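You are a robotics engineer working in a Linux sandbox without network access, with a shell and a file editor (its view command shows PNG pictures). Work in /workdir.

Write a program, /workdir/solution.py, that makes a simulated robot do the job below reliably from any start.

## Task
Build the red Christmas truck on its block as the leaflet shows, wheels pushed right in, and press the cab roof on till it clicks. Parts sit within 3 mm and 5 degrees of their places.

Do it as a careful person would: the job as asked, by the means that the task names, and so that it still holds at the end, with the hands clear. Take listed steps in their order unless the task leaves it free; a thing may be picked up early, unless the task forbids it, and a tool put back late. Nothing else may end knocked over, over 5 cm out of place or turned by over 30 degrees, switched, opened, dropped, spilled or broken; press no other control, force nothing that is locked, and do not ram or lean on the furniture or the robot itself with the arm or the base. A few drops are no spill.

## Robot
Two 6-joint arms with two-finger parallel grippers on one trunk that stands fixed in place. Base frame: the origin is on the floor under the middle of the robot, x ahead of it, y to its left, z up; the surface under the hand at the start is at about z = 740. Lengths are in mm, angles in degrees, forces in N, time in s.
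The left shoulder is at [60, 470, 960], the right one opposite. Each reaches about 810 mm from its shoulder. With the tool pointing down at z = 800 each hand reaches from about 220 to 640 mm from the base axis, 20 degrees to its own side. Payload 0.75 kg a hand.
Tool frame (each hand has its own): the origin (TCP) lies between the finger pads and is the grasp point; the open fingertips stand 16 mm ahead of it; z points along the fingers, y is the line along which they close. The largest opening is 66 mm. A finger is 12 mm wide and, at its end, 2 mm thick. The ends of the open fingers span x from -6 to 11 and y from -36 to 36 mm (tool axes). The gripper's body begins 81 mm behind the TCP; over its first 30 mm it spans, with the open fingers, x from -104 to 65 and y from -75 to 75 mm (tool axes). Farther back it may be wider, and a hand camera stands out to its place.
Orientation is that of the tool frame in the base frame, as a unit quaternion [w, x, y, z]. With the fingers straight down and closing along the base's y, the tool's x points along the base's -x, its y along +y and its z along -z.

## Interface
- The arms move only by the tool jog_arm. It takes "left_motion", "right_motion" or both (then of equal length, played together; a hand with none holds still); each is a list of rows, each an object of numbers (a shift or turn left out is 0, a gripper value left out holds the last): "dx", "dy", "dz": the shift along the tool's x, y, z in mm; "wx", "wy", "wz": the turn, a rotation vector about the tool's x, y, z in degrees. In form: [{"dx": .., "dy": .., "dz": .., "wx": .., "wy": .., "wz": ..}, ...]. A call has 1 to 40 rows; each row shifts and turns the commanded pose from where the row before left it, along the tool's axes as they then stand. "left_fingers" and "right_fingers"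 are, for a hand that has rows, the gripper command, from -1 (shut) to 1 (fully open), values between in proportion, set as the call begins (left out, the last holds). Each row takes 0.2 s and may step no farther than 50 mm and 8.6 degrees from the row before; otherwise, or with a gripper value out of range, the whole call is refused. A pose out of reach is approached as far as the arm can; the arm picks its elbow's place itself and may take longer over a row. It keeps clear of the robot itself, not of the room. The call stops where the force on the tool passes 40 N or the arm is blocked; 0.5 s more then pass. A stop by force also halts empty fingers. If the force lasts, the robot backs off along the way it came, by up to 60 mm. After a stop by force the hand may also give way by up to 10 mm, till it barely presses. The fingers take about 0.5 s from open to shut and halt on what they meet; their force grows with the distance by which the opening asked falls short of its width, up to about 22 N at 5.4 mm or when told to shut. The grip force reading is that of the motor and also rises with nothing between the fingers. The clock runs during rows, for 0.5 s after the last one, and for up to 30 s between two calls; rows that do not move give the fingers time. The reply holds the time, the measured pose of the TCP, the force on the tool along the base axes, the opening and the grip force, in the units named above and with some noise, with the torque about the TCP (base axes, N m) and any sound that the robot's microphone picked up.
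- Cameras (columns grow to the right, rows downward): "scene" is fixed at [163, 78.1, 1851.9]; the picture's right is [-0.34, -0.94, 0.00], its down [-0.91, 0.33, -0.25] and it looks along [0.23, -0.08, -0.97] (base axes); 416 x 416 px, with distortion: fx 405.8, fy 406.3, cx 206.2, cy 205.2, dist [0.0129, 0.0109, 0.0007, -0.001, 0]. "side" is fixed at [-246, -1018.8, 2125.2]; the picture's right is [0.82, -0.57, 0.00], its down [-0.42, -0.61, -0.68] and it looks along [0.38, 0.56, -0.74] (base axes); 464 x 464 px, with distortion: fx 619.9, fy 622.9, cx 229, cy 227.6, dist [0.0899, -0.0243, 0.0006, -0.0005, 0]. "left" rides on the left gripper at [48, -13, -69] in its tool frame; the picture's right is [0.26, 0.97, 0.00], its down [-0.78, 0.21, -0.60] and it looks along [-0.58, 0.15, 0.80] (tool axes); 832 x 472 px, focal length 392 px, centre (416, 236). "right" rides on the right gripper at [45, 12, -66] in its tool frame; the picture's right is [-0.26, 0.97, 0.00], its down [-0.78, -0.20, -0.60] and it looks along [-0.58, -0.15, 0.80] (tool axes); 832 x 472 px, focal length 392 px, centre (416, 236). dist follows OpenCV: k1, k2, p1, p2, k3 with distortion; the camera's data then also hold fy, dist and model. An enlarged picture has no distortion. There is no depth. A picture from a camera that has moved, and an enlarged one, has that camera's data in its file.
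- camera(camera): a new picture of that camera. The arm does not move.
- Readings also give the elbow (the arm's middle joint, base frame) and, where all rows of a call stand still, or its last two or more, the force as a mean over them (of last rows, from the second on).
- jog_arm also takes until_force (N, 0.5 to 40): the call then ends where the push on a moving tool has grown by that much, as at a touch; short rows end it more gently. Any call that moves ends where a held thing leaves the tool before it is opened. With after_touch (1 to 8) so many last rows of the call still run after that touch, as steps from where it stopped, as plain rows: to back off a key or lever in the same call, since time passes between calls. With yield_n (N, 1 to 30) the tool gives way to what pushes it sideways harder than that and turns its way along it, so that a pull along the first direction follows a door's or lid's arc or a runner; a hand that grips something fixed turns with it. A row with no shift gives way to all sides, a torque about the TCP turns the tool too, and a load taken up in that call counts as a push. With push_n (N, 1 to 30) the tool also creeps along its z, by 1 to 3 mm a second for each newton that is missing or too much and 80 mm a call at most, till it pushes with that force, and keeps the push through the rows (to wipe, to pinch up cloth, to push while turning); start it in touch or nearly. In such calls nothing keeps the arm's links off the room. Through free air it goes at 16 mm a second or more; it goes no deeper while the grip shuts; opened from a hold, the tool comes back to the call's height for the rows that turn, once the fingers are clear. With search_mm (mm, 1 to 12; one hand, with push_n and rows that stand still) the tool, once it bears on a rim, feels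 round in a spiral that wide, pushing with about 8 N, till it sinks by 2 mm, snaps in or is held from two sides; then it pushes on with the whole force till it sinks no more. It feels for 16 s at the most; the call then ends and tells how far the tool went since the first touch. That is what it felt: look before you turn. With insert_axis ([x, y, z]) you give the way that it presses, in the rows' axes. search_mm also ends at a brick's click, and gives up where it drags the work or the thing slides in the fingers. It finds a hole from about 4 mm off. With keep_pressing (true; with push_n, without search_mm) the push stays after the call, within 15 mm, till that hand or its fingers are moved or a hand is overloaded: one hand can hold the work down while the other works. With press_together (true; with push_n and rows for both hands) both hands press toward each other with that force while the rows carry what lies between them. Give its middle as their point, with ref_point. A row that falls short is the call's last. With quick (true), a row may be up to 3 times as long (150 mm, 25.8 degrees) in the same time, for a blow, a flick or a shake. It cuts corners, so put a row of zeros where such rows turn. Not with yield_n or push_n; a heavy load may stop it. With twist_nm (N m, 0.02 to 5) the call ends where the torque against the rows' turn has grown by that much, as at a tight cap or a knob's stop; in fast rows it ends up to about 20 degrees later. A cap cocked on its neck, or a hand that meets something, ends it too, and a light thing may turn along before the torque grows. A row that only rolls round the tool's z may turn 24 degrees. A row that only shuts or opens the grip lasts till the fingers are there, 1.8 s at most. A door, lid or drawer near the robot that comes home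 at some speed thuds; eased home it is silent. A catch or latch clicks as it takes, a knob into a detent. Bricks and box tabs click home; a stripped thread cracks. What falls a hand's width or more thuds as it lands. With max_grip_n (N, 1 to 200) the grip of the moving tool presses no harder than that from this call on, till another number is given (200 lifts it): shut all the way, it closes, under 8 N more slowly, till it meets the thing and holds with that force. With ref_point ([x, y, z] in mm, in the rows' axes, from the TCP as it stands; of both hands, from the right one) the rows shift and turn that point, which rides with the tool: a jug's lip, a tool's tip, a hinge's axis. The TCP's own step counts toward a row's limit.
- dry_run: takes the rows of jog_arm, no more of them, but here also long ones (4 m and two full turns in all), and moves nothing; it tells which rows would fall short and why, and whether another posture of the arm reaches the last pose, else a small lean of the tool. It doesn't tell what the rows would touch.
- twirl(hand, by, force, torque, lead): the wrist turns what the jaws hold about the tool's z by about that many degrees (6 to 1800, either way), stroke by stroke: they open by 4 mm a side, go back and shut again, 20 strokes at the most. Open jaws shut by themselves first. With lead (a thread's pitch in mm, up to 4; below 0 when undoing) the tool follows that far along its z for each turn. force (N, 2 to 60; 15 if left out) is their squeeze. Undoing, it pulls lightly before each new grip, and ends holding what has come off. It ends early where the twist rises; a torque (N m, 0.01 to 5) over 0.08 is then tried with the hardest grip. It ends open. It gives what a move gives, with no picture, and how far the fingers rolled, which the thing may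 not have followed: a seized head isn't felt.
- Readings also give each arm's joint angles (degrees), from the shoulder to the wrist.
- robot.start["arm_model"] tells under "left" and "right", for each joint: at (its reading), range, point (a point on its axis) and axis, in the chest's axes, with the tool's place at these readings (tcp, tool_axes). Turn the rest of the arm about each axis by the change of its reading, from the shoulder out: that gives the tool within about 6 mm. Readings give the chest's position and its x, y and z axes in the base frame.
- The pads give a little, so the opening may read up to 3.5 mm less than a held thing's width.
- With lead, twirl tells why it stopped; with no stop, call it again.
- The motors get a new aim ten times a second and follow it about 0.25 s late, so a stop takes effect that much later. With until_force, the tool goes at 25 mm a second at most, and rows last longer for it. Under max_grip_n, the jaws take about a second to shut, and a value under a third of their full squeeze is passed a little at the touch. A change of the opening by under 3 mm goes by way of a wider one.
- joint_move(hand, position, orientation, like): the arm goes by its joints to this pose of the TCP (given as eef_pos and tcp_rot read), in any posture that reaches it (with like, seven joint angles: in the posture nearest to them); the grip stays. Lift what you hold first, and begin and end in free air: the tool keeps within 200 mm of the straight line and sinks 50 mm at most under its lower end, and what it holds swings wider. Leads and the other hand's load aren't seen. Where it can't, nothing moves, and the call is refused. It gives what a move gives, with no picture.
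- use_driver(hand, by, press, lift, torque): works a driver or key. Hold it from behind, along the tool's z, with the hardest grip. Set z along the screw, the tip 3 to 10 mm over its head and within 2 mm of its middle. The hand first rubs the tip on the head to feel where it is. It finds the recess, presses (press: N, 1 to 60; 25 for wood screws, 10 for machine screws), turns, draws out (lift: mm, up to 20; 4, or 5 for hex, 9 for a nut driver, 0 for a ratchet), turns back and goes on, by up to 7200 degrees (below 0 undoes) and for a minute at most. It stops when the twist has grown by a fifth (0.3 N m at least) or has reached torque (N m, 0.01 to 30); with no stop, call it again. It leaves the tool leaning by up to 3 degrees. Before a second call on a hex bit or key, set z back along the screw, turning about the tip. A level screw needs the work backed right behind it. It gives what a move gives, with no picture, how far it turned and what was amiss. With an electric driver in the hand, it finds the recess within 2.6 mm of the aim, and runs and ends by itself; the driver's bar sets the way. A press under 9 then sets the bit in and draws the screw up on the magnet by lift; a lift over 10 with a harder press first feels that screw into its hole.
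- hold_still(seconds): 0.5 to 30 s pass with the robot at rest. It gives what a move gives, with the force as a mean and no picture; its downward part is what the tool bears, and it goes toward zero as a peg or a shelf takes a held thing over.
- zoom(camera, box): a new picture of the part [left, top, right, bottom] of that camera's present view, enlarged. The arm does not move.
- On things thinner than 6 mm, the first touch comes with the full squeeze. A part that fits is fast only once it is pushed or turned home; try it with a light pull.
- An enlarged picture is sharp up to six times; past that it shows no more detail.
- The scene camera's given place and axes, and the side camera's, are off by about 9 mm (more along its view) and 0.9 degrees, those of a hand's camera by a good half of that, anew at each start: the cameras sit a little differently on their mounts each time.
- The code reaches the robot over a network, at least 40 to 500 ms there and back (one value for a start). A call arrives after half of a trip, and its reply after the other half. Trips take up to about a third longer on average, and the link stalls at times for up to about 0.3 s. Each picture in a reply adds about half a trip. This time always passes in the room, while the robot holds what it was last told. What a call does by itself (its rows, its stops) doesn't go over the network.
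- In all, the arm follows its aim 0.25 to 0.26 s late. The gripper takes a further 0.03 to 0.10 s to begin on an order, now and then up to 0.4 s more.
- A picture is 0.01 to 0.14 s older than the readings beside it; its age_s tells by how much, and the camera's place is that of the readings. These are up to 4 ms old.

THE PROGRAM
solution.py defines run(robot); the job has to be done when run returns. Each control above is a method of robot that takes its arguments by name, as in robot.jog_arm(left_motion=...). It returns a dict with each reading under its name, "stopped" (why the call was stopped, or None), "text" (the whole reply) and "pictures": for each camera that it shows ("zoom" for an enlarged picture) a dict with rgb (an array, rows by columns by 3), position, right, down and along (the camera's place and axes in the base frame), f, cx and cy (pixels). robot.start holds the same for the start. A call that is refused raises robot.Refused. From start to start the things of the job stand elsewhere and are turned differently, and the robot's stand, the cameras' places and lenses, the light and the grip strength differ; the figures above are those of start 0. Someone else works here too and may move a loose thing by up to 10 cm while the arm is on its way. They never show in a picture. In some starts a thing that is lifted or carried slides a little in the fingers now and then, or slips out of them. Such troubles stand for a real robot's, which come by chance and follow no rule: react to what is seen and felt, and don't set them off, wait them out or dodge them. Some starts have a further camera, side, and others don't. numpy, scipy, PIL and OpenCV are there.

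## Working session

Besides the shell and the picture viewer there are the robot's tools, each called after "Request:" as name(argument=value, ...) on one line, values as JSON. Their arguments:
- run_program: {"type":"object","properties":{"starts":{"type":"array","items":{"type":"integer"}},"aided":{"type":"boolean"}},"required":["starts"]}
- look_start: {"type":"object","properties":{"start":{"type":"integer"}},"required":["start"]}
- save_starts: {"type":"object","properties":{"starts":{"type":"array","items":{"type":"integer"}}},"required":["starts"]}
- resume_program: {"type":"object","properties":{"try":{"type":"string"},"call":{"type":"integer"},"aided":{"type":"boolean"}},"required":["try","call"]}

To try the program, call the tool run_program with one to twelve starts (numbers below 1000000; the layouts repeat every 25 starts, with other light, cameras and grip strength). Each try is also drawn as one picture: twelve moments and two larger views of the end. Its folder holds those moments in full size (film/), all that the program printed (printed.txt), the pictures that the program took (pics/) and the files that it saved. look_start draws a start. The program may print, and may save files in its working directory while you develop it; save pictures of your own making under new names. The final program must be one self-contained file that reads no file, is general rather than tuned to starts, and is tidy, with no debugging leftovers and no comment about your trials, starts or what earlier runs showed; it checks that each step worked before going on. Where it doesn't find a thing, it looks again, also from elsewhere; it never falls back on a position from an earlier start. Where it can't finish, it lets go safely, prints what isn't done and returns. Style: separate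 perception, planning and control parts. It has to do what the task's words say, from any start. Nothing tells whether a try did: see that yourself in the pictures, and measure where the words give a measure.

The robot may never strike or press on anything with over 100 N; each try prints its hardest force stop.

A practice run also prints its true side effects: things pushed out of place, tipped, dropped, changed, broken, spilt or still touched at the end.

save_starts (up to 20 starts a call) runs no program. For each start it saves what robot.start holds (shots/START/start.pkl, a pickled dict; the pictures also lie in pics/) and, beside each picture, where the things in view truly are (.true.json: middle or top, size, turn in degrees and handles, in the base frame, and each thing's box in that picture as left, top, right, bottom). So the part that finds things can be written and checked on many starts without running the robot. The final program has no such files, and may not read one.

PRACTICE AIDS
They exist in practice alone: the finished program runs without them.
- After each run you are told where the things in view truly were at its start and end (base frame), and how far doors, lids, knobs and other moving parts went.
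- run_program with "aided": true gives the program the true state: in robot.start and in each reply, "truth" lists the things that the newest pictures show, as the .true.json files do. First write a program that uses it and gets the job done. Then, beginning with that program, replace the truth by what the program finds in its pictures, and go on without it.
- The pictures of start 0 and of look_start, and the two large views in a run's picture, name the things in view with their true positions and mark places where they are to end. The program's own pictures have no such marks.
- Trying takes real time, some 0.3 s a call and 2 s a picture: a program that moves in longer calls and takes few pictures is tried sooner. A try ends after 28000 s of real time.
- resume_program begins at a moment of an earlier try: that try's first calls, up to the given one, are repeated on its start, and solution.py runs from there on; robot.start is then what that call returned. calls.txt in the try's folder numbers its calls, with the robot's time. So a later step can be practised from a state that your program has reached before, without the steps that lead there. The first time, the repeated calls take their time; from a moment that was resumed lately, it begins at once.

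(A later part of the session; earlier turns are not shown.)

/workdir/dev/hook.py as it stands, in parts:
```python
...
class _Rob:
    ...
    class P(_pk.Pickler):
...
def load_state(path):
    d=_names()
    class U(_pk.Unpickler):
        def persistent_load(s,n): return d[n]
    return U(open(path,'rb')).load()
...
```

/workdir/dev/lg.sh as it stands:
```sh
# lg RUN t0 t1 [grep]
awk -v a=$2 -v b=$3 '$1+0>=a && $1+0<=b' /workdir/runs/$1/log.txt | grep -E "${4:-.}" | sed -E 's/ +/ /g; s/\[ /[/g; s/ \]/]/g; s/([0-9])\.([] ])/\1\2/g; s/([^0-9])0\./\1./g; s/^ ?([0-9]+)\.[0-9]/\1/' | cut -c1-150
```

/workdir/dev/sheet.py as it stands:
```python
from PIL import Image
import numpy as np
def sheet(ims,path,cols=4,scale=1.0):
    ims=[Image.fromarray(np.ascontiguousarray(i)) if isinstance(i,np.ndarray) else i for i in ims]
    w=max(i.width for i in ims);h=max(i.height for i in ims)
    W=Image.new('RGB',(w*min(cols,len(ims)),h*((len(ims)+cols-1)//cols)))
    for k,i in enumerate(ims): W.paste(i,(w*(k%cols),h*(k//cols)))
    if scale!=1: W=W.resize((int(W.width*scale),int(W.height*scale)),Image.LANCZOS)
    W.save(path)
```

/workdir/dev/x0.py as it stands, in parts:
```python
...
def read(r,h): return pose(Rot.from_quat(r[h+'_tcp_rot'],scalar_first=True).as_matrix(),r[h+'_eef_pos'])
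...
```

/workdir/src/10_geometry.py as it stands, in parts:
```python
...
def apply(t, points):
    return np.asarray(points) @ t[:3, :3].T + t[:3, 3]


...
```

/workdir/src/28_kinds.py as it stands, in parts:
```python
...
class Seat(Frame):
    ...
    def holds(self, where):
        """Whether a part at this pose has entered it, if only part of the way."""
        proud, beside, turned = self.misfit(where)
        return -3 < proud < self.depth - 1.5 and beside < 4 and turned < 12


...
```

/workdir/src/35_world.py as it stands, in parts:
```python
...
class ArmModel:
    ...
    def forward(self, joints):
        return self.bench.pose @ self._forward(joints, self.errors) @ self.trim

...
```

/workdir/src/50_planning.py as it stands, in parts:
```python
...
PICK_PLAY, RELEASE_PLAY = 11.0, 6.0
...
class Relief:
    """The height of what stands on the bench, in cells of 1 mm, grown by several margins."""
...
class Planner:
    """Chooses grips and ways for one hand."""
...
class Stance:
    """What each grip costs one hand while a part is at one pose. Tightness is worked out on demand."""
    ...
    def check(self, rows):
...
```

```bash
cd /workdir && bash dev/lg.sh 025_start26 595 700 | head -40; bash dev/lg.sh 025_start33 621 720 | head -34 | tail -22; grep -h "out of reach" runs/025_start33/log.txt | head -2 | cut -c1-500; python -c "
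import json
for s in (26,):
    print(open(f'runs/025_start{s}/calls.txt').read().split('\n')[300][:200])"
```

```text
595 L68 view b.81 t.1 c.82/.4 True .84/.8 [.4 .1 -0 -.1 -.2 -0]
595 misfit check roof [.6 .2 1.1]
595 CK 256
595 == grille .3s grille [-25 245 24] cost 9 l w46 tilt30 gaze10 skew0 spare23 at[0 0 38] short5/0
611 L69 pick b.79 t.5 c.73/.4 True .77/.6 [-.9 0 .2 .4 1.6 -.2]
614 L70 pick b.83 t.6 c.00/.4 True .73/.7 [-0 -.2 -.6 -.2 -.6 .2]
621 grip 44.8 [-.3 -1 .4]
624 L71 watch b.81 t.2 c.70/.5 True .82/5.3 [-.3 -.1 -2.5 -.2 1.4 -.2]
629 L72 watch b.81 t.4 c.76/.4 True .63/1.8 [-1.8 .6 -1.3 3.2 2.8 .5]
636 L73 view b.78 t.2 c.76/.4 True .84/1.6 [4.2 1 2.9 -2.4 -6.3 .3]
643 creep True [-.6 -.2 2.2]
643 L74 watch b.79 t.3 c.63/.4 True .86/1.3 [-.7 -.9 1.1 -.9 1.1 -.6]
643 L75 watch b.79 t.1 c.75/.4 True .83/1.1 [-.1 -0 -.1 .1 .1 .2]
652 land [.5 1.2 -2.5 .5 1.2 -2.4]
655 creep True [.4 -1.3 3.4]
658 creep True [.6 -1.8 5.8]
658 peck False
658 misfit fit grille [9.4 2.2 .6]
659 L76 watch b.80 t.1 c.75/.5 True .84/1.4 [-.2 -.3 .5 -.3 .4 -.2]
659 L77 watch b.79 t.1 c.76/.4 True .84/1.0 [.2 .2 -0 .2 -.4 .1]
669 land [-.1 -0 -.5 .1 -.1 -.4]
672 creep True [.3 -.6 3]
675 creep True [1 -.4 .4]
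675 peck True
675 L78 watch b.81 t.2 c.72/.6 True .80/1.9 [-.1 -.1 .4 0 .2 0]
675 L79 watch b.78 t.1 c.72/.4 True .84/1.3 [-1.6 -.2 -.1 .1 2 0]
675 misfit fit grille [3.9 .4 2.1]
682 L80 check b.79 t.3 c.71/.4 True .84/1.2 [.2 .2 .2 .2 -2.1 1]
686 TEXT ['stopped in row 8 (left hand): the force on the tool passed its limit at 40 N (the readings are from after the stop) (hand on the other arm)
686 MISHAP the left arm was stopped: stopped in row 8 (left hand): the force on the tool passed its limit at 40 N (the readings are from after the sto
689 L81 check b.79 t.3 c.75/.4 True .84/1.0 [.2 .2 .3 .5 -.5 0]
693 TEXT ['stopped in row 6 (left hand): the force on the tool passed its limit at 40 N (the readings are from after the stop) (hand on the other arm)
693 MISHAP the left arm was stopped: stopped in row 6 (left hand): the force on the tool passed its limit at 40 N (the readings are from after the sto
695 L82 check b.80 t.2 c.73/.5 True .84/1.0 [-.1 -.2 -0 -.2 .1 0]
699 TEXT ['stopped in row 7 (left hand): the force on the tool passed its limit at 40 N (the readings are from after the stop) (hand on the other arm)
699 MISHAP the left arm was stopped: stopped in row 7 (left hand): the force on the tool passed its limit at 40 N (the readings are from after the sto
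662 L79 watch b.73 t.4 c.71/.4 True .83/.5 [-.1 -.1 -.1 -.3 -.1 .1]
669 land [-.9 -.3 .7 -1.1 -.2 .5]
672 creep True [.1 .1 .5]
675 creep True [.2 .3 -0]
675 peck True
675 L80 watch b.73 t.4 c.73/.6 True .78/3.7 [-2.6 .9 -4.1 -2.4 2.5 .3]
675 L81 watch b.72 t.4 c.71/.4 True .77/1.0 [.7 -3.6 -3.5 .3 -1.4 -1]
675 misfit fit grille [-4 2.6 2.4]
679 TEXT ['left hand out of reach, approached as far as the arm can: row 4 (row 4: the arm would meet the other arm; short by 3.0 mm and .0 degrees)']
679 OFF 25.322955128331277 [-75.8 62.4 36.6 23.1 75.1 99.9] [-74.7 61.1 43.3 23.6 69.5 98.9] [-4.5, 15.8, -.3]
679 L82 check b.74 t.4 c.70/.4 True .82/1.3 [1.4 1.6 4.2 3.8 -2.9 .1]
680 TEXT ['left hand out of reach, approached as far as the arm can: row 1 (row 1: the arm would meet the other arm; short by 10.0 mm and 1.0 degrees)
681 TEXT ['left hand out of reach, approached as far as the arm can: row 1 (row 1: the arm would meet the other arm; short by 19.0 mm and 7.0 degrees)
681 OFF 710.2194473293295 [29.7 3 99.1 3.3 75.9 .5] [-74.7 61.1 43.1 23.6 69.6 99] [-3.2, 14.0, .1]
682 TEXT ['left hand out of reach, approached as far as the arm can: row 1 (row 1: the arm would meet the other arm; short by 10.0 mm and 1.0 degrees)
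683 TEXT ['left hand out of reach, approached as far as the arm can: row 1 (row 1: the arm would meet the other arm; short by 20.0 mm and 7.0 degrees)
683 OFF 710.3241469240741 [29.7 3 99.1 3.3 75.9 .5] [-74.7 61.2 43.1 23.6 69.6 99] [-3.6, 13.3, .9]
684 TEXT ['left hand out of reach, approached as far as the arm can: row 1 (row 1: the arm would meet the other arm; short by 9.0 mm and 1.0 degrees)'
684 TEXT ['left hand out of reach, approached as far as the arm can: row 1 (row 1: the arm would meet the other arm; short by 18.0 mm and 7.0 degrees)
684 OFF 710.4243310121029 [29.7 3 99.1 3.3 75.9 .5] [-74.7 61.2 43 23.6 69.6 99] [-2.6, 11.5, .9]
684 MISHAP the left arm fell short of its goal
687 L83 check b.75 t.3 c.68/.4 True .81/1.1 [.3 .4 -0 .7 -.5 .1]
 679.5  TEXT ['left hand out of reach, approached as far as the arm can: row 4 (row 4: the arm would meet the other arm; short by 3.0 mm and 0.0 degrees)']
 680.8  TEXT ['left hand out of reach, approached as far as the arm can: row 1 (row 1: the arm would meet the other arm; short by 10.0 mm and 1.0 degrees)']
301 695.8 s jog_arm
```

View /workdir/runs/025_start26/film.png

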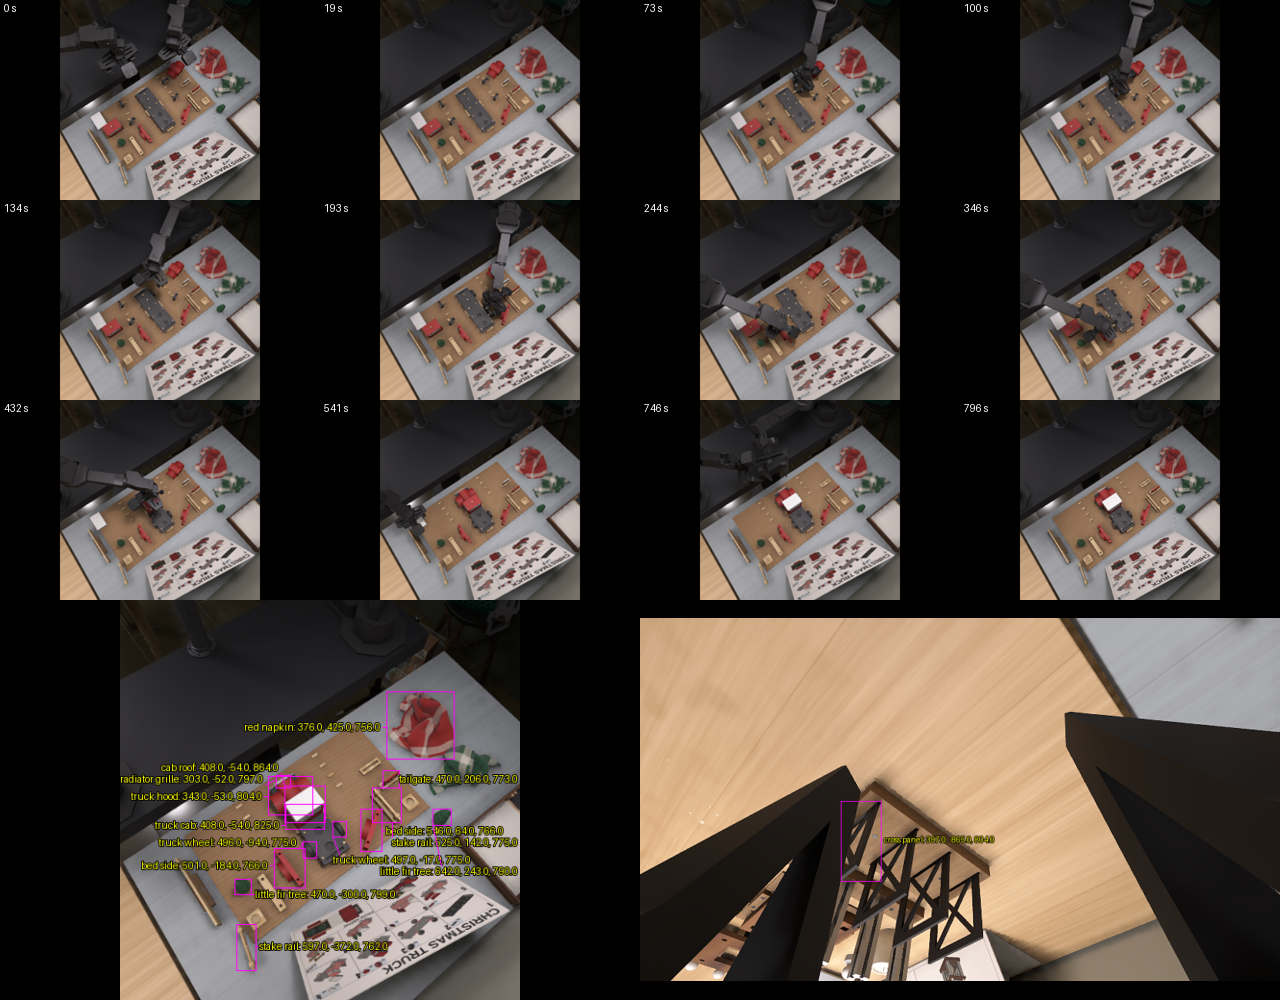

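```bash
cd /workdir && bash dev/lg.sh 025_start28 206 330 | cut -c1-120; bash dev/lg.sh 025_start27 204 350 "==|pick|SURV|INSP|MISH"; grep SURVEY runs/025_start27/log.txt | head -2; cat dev/show.py; python dev/show.py 025_start28 0.5 23 24 26 27 33 34
```

```text
206 L23 view b.77 t.2 c.76/.3 True .74/1.5 [-0 .3 -.1 .5 .1 -.2]
206 misfit check rear left wheel [.2 .8 1.5]
206 CK 94
206 == front right wheel .1s wheel [-40 -150 23] cost 9 r w46 tilt0 gaze37 skew0 spare19 at[0 -8 -3] short7/0
220 L24 view b.82 t.0 c.81/.4 True .81/.4 [.1 -0 0 0 0 -0]
225 L25 pick b.77 t.1 c.78/.4 True .82/1.0 [-0 -.1 -.7 -.4 .4 .3]
228 L26 pick b.76 t.1 c.77/.4 True .81/.9 [.2 .1 .1 0 0 .1]
234 grip 43.8 [.2 -.5 .1]
237 L27 watch b.72 t.1 c.79/.4 True .83/1.3 [.3 -.3 .9 -.1 -.6 -0]
241 L28 watch b.80 t.2 c.74/.4 True .79/1.0 [-0 -.1 .2 0 -.5 -0]
248 creep True [1.9 1.8 2.3]
248 L29 watch b.74 t.3 c.72/.4 True .80/.9 [0 -0 0 0 -.3 0]
260 land [.2 -2.4 .4]
263 creep True [1 -2.4 -.9]
265 creep True [.4 -4.4 -1]
265 peck False
265 misfit fit front right wheel [20 1.2 .9]
267 L30 watch b.71 t.2 c.70/.5 True .80/.9 [-0 0 -0 0 -.1 -0]
279 land [-.3 1.2 -2.2]
282 creep True [-0 1.2 -.6]
289 creep True [-.4 -2.5 -.8]
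289 peck True
289 L31 watch b.79 t.3 c.71/.4 True .79/.9 [-0 .1 -.3 -.3 .5 -0]
289 misfit fit front right wheel [3 1.2 .6]
297 L32 check b.82 t.1 c.40/2.6 True .79/1.2 [.1 -2.1 -1.3 2 -.2 -.3]
300 L33 view b.82 t.2 c.78/.4 True .79/1.1 [.1 -.7 -.4 -.1 .2 .3]
300 misfit check front right wheel [3.4 1.1 2.2]
300 PRESS front right wheel
306 L34 _touch b.79 t.4 c.82/.4 
313 creep True [2.5 -2.7 -2.8]
319 L35 check b.82 t.3 c.78/.6 True .77/1.2 [-.1 .8 0 -.4 -.7 .9]
325 TEXT ['heard: thud, thud, thud']
325 L36 view b.80 t4.5 c.67/.4 True .79/1.1 [.2 -.3 -0 -.2 -.3 -.2]
325 misfit check front right wheel [.6 1.2 1.1]
325 CK 148
325 == rear right wheel .4s bed side [53 -88 16] cost 2 r w14 tilt15 gaze22 skew0 spare28 at[0 0 30]
204 == front right wheel .1s wheel [-55 -124 23] cost 3 r w46 tilt20 gaze18 skew0 spare24 at[0 -7 -3] short2/0
230 L27 pick b.81 t.3 c.00/.4 True .80/1.1 [.2 .2 -.2 0 -1 .4]
233 L28 pick b.80 t.2 c.00/.4 True .83/1.0 [0 -.1 0 -0 -1 -0]
283 == rear right wheel .2s bed side [42 -107 17] cost 5 r w14 tilt10 gaze27 skew0 spare11 at[0 0 30]
289 L35 pick b.80 t.1 c.67/.4 True .78/.6 [.3 -.2 -.4 0 .1 -0]
292 L36 pick b.79 t.1 c.59/.4 True .79/.6 [.1 .1 -0 0 .1 -0]
318 == rear right wheel .1s wheel [-135 -124 23] cost 9 r w46 tilt25 gaze17 skew15 spare8 at[1 -7 -3] short2/0
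329 L41 pick b.80 t.2 c.00/.4 False .04/1.3 [0 0 0 -0 -0 -0]
329 MISHAP the wheel is no longer where it was
336 SURVEY L42 2s lost ['grille? [-25 244 24] up[-0 -1 -.1] .00'] new ['wheel? [-131 -88 18] up[-0 1 0] .75', 'grille [-25 244 24] up[-0 0 1] .60'] la
347 INSPECT L44 1s wheel [-131 -87 18] up[-0 1 -0] .79 -> ['wheel [-131 -87 18] up[-0 1 0] .76']
347 == rear right wheel .7s None
347 MISHAP no wheel can be brought to its place
  11.4 SURVEY L1 22s base[3 4 2.] stake rail 0.54 d[ 2 -0 -7.] t90/64 y0; tree 0.68 d[-3 -0 6.] t69/70 y0; grille 0.70 d[ 0 -1 9.] t80/0 y-2
 336.4 SURVEY L42 2s lost ['grille? [-25. 244. 24.] up[-0. -1. -0.1] 0.00'] new ['wheel? [-131. -88. 18.] up[-0. 1. 0.] 0.75', 'grille [-25. 244. 24.] up[-0. 0. 1.] 0.60'] lacks []
import sys,glob,os
sys.path.insert(0,'/workdir/dev')
from sheet import sheet
from PIL import Image
if os.path.exists('/tmp/a.png'): os.remove('/tmp/a.png')
d=sys.argv[1]; sc=float(sys.argv[2]); ims=[Image.open(glob.glob(f'/workdir/runs/{d}/L{int(n):03}_*')[0]) for n in sys.argv[3:]]
sheet(ims,'/tmp/a.png',2 if sc>.55 else 3,sc)
```

View /tmp/a.png

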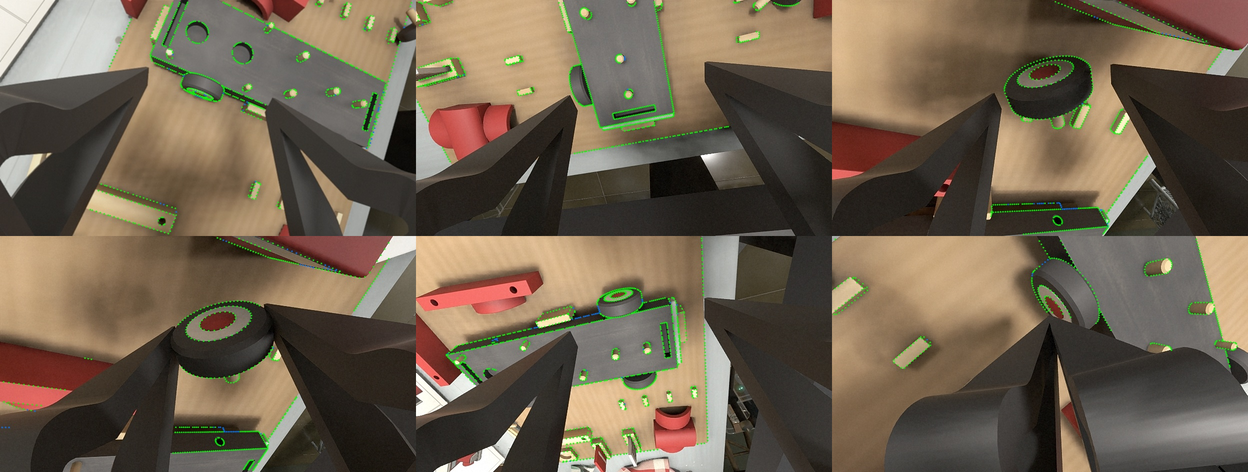

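```bash
cd /workdir && cat > dev/ck.py <<'E'
# exec this, then J=ck('025_start27', n or None for last)
import os,sys,glob
os.makedirs('/tmp/ck_start0',exist_ok=True); os.chdir('/tmp/ck_start0')
exec(compile(''.join(open(f).read() for f in sorted(glob.glob('/workdir/src/*.py')))+'\n'+open('/workdir/dev/hook.py').read(),'all.py','exec'))
def ck(run,n=None):
    N=sorted(int(f.split('ck')[-1][:-4]) for f in glob.glob(f'/workdir/runs/{run}/ck*.pkl')); n=N[-1] if n is None else min(N,key=lambda k:abs(k-n))
    J=load_state(f'/workdir/runs/{run}/ck{n}.pkl')
    for w in J.workers: w.planner=Planner(w.hand)
    J.planners=[w.planner for w in J.workers]
    return J
E
cat > /tmp/t.py <<'E'
exec(open('/workdir/dev/ck.py').read())
J=ck('025_start27'); W=J.world; p=[p for p in W.loose if p.kind is WHEEL][0]; print(p.pose, apply(p.pose,p.shape.corners)[:,2].min())
R=Relief([b for b in W.things if b is not p]); P=J.planners[1]
S=Stance(P,R,WHEEL,p.pose,WHEEL.take_costs,PICK_PLAY,WHEEL.takes); print(S.costs); S.check(np.arange(len(S.costs))); print(S.costs); print([P.holds(WHEEL,r) for r in range(0,38,2)])
E
python /tmp/t.py; python dev/show.py 025_start27 0.5 27 29 34 35 39 41
```

```text
[[   0.8   -0.    -0.6 -131. ]
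 [  -0.6    0.    -0.8  -86.8]
 [   0.     1.     0.    13.7]
 [   0.     0.     0.     1. ]] -0.2815486473396529
[   0.     0.     0.1    0.1    0.2    0.7    0.6    1.6    1.     3.1    1.6    4.9    2.2    7.2    4.2   10.8 1000.  1000.  1000.  1000.  1000.  1000.  1000.  1000.
 1000.  1000.  1000.  1000.  1000.  1000.  1000.  1000.  1000.  1000.  1000.  1000.  1000.  1000. ]
[1000.  1000.  1000.1 1000.1 1000.2 1000.7 1000.6 1001.6 1005.  1003.1 1002.4 1006.4 1007.2 1012.1 1003.1 1009.9 1000.  1000.  1000.  1000.  1000.  1000.  1000.  1000.
 1000.  1000.  1000.  1000.  1000.  1000.  1000.  1000.  1000.  1000.  1000.  1000.  1000.  1000. ]
[np.True_, np.True_, np.True_, np.True_, np.True_, np.True_, np.True_, np.True_, np.True_, np.True_, np.True_, np.True_, np.True_, np.True_, np.True_, np.True_, np.True_, np.True_, np.True_]
```

View /tmp/a.png

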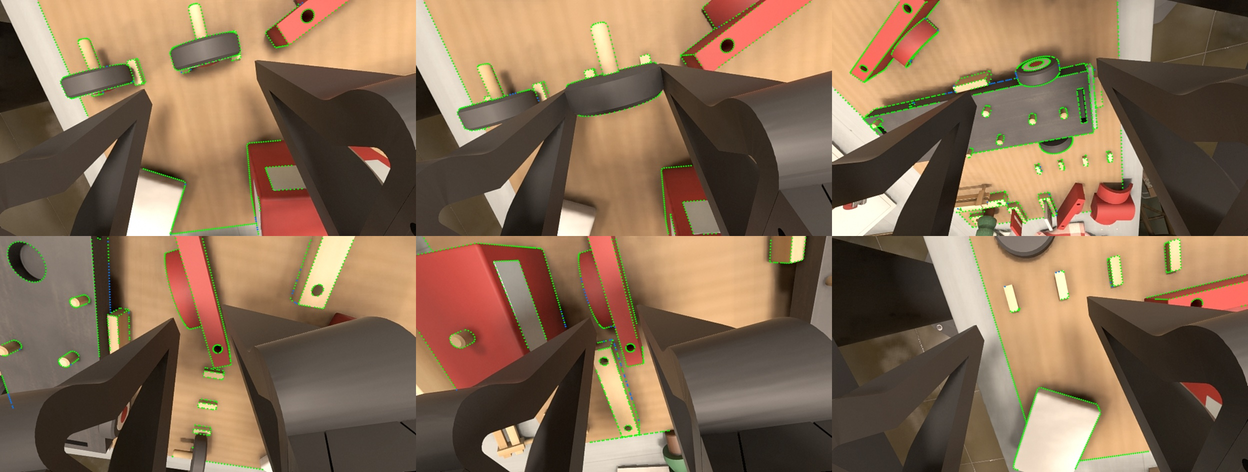

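```bash
cd /workdir && cat > /tmp/t.py <<'E'
exec(open('/workdir/dev/ck.py').read())
import pickle
for run,tags in (('025_start28',('press',)),('025_start26',('press',)),('025_start33',('drag',))):
  J=ck(run); R=pickle.load(open(f'/workdir/runs/{run}/rec.pkl','rb')); H={h.side:h for h in J.world.hands}; print(run)
  for r in R:
    if r['k']=='jog' and any(t in r['tag'] for t in tags) and r['cmd'] is not None and 'go' not in r['tag']:
        c=H[r['side']].chain; P=c.forward(r['cmd'])[:,:3,3]; p0=c.forward(r['q0'])[:3,3]; p=c.forward(r['q'])[:3,3]; d=P-p0
        print(f"{r['t']:.0f}",r['tag'][-3:-1],'cmdmax',d[np.abs(d[:,1]).argmax()],'moved',p-p0,'F',r['F'])
E
python /tmp/t.py | sed -E 's/ +/ /g' | head -44
```

```text
025_start28
118 ['_touch', 'line'] cmdmax [ 5. -7.9 -10.2] moved [ 1.2 -4.2 -17.9] F [-1.3, 1.0, 0.7]
120 ['_touch', 'creep'] cmdmax [ 4. -8.6 8. ] moved [ 0.6 -4.7 1.4] F [-2.4, 2.5, 1.8]
122 ['_touch', 'creep'] cmdmax [ 3.4 -8.9 6.7] moved [ 1.1 -1. -1. ] F [-4.6, 5.6, 1.0]
124 ['press', 'push'] cmdmax [ -6.3 -20.3 19.6] moved [-0.9 -0.6 -0.5] F [5.7, 7.0, -3.5]
126 ['push', 'relax'] cmdmax [ 3.7 -3.2 9.4] moved [0.2 0.4 0.3] F [4.9, -3.3, -2.3]
128 ['press', 'line'] cmdmax [ 3.5 3.1 11.6] moved [-1.5 6.8 0.9] F [3.8, -2.3, -3.3]
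310 ['_touch', 'line'] cmdmax [ 2.7 9.9 -8.3] moved [ -2.3 4.7 -17.7] F [-0.5, -0.5, 1.6]
312 ['_touch', 'creep'] cmdmax [ 6.3 11.4 9.3] moved [ 2.8 5.5 -1.6] F [-6.0, -6.9, 1.0]
314 ['_touch', 'creep'] cmdmax [ 3.8 12. 11. ] moved [ 2.3 4.2 -1.8] F [-6.8, -8.8, 2.2]
316 ['press', 'push'] cmdmax [-12.1 24.1 26.5] moved [-0.5 0.8 0.3] F [1.4, -7.8, -3.1]
317 ['push', 'relax'] cmdmax [ 4.8 5.2 13.5] moved [ 0.5 -0.3 -0. ] F [-0.1, -0.8, -1.5]
319 ['press', 'line'] cmdmax [ 6.4 5.8 20.6] moved [-1.7 -9.4 2. ] F [7.2, 7.9, -5.0]
025_start26
120 ['_touch', 'line'] cmdmax [ 4.3 -9.2 -4. ] moved [ 1.2 -5.6 -14.9] F [2.9, -2.8, 0.3]
122 ['_touch', 'creep'] cmdmax [ 2.9 -13.3 11.6] moved [ 0.6 -6.2 0.1] F [-6.1, 7.8, 0.8]
124 ['press', 'push'] cmdmax [ -9.9 -21.7 28.2] moved [-0.9 -1.8 0.6] F [7.5, 1.7, 0.2]
126 ['push', 'relax'] cmdmax [ 3.7 -4.1 13.9] moved [0.2 0.7 0.2] F [-0.3, 0.7, -1.2]
128 ['press', 'line'] cmdmax [ 4. 4.9 15.7] moved [-0.5 8.2 -0.6] F [7.4, -7.9, -4.7]
210 ['_touch', 'line'] cmdmax [ 3.5 -9.6 -1.6] moved [ 0.2 -6.3 -14.6] F [1.5, -0.7, 0.0]
212 ['_touch', 'creep'] cmdmax [ 2.9 -10.9 12.9] moved [-0.8 -5.7 -0.7] F [-1.9, 1.3, 0.6]
214 ['_touch', 'creep'] cmdmax [ 3.5 -13.3 14.1] moved [ 3.6 -3.6 0.6] F [-8.8, 7.9, 1.1]
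216 ['press', 'push'] cmdmax [-21.4 -35.4 33.8] moved [-0.9 -2.5 2. ] F [8.9, 2.8, -4.0]
218 ['push', 'relax'] cmdmax [ 4.6 -3.8 18.4] moved [-0.1 0.9 -0.5] F [-3.3, 2.8, -0.3]
220 ['press', 'line'] cmdmax [ 3. 8.6 18.9] moved [-2.8 11.3 -3.6] F [10.7, -6.9, -5.8]
025_start33
326 ['_slide_board', 'drag'] cmdmax [ 3.6 5.2 23.6] moved [-1.1 -2.2 0.6] F [16.3, 15.3, 0.0]
328 ['_slide_board', 'drag'] cmdmax [-12.6 8.6 13.6] moved [-0.1 -0.5 0.3] F [20.7, 15.7, 0.3]
329 ['_slide_board', 'drag'] cmdmax [-19.5 14. 12.6] moved [-0.1 -0.5 0.1] F [14.5, 7.3, -0.6]
331 ['_slide_board', 'drag'] cmdmax [-26.7 19.1 11.7] moved [-0.3 -0.8 0.8] F [19.7, 8.1, 0.4]
332 ['_slide_board', 'drag'] cmdmax [-34.1 24. 10.1] moved [-0.4 -0.6 0.7] F [22.3, 10.2, -2.5]
334 ['_slide_board', 'drag'] cmdmax [-41.2 28.8 8.7] moved [-0.5 -0.3 0.4] F [17.2, 2.8, -1.0]
335 ['_slide_board', 'drag'] cmdmax [-47.9 33.3 7.6] moved [-1.1 -0.2 0.5] F [14.6, 0.3, 0.4]
337 ['_slide_board', 'drag'] cmdmax [-54.3 36.9 6.4] moved [-1.4 -0.4 0.1] F [25.2, 6.9, 1.0]
338 ['_slide_board', 'drag'] cmdmax [-60.4 40.4 5.6] moved [-10.9 2.6 -2.7] F [10.8, -5.9, -2.3]
340 ['_slide_board', 'drag'] cmdmax [-49.5 37.8 8.3] moved [-3. -0.6 -0.2] F [29.6, 12.3, -0.9]
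342 ['_slide_board', 'drag'] cmdmax [-59.6 37.7 8. ] moved [-5.4 -0.4 0.3] F [25.9, 7.1, 0.7]
343 ['_slide_board', 'drag'] cmdmax [-61.6 38.3 7.4] moved [-5.2 -0.7 -0.1] F [30.8, 8.9, -0.7]
345 ['_slide_board', 'drag'] cmdmax [-63.9 39.2 7.3] moved [-4.3 -0.2 -0.1] F [28.0, 8.8, 0.9]
346 ['_slide_board', 'drag'] cmdmax [-67. 40.4 7.1] moved [-5.1 0.1 0.2] F [29.0, 9.4, 1.5]
348 ['_slide_board', 'drag'] cmdmax [-69. 40.9 6.6] moved [-11.4 2. -0.2] F [17.8, -2.6, 2.1]
349 ['_slide_board', 'drag'] cmdmax [-57.6 38.8 6.8] moved [-5.7 -0.3 0.1] F [26.1, 6.2, -0.1]
351 ['_slide_board', 'drag'] cmdmax [-61.7 36.6 6.7] moved [-4.7 -0.3 -0.1] F [27.0, 7.0, 1.8]
352 ['_slide_board', 'drag'] cmdmax [-67.9 37.4 6.5] moved [-11.8 2.3 0.2] F [20.9, 1.6, 2.1]
```

```bash
cd /workdir && grep -h SURVEY runs/025_start33/log.txt | tail -1 | sed -E 's/up\[[^]]*\]//g; s/\. +/ /g; s/ +/ /g'; cat dev/crop.py | head -12; python - <<'E'
import cv2,numpy as np
a=cv2.imread('runs/025_start33/L041_survey.jpg'); print(a.shape)
b=[cv2.imread(f'runs/025_start33/L0{n}_watch.jpg') for n in (80,81)]
a=cv2.resize(a,None,fx=700/a.shape[0],fy=700/a.shape[0],interpolation=cv2.INTER_AREA); b=np.vstack([x[20:370,200:640] for x in b])
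cv2.imwrite('/tmp/a.png',np.hstack([a,b]))
E
```

```text
 369.6 SURVEY L41 5s lost ['cab [ -6 -284 40.] 0.83', 'hood [-129 282 19.] 0.64', 'roof [-134 -241 7.] 0.00', 'tree [ 89 -259 51.] 0.75'] new ['cab [ 2 -279 40.] 0.82', 'hood [-125 283 19.] 0.81', 'roof [-124 -240 7.] 0.86', 'tree [ 91 -260 50.] 0.71'] lacks []
# crop.py x0 y0 x1 y1 scale run:n run:n ...
import sys,glob,os,cv2,numpy as np
x0,y0,x1,y1=map(int,sys.argv[1:5]); k=float(sys.argv[5]); ims=[]
for a in sys.argv[6:]:
    if ':' in a: d,a=a.split(':')
    ims.append(cv2.resize(cv2.imread(glob.glob(f'/workdir/runs/{d}/L{int(a):03}_*')[0])[y0:y1,x0:x1],None,fx=k,fy=k,interpolation=cv2.INTER_CUBIC))
n=max(1,min(len(ims),1600//ims[0].shape[1])); ims+=[0*ims[0]]*(-len(ims)%n)
cv2.imwrite('/tmp/a.png',np.vstack([np.hstack(ims[i:i+n]) for i in range(0,len(ims),n)]))
(1130, 1319, 3)
```

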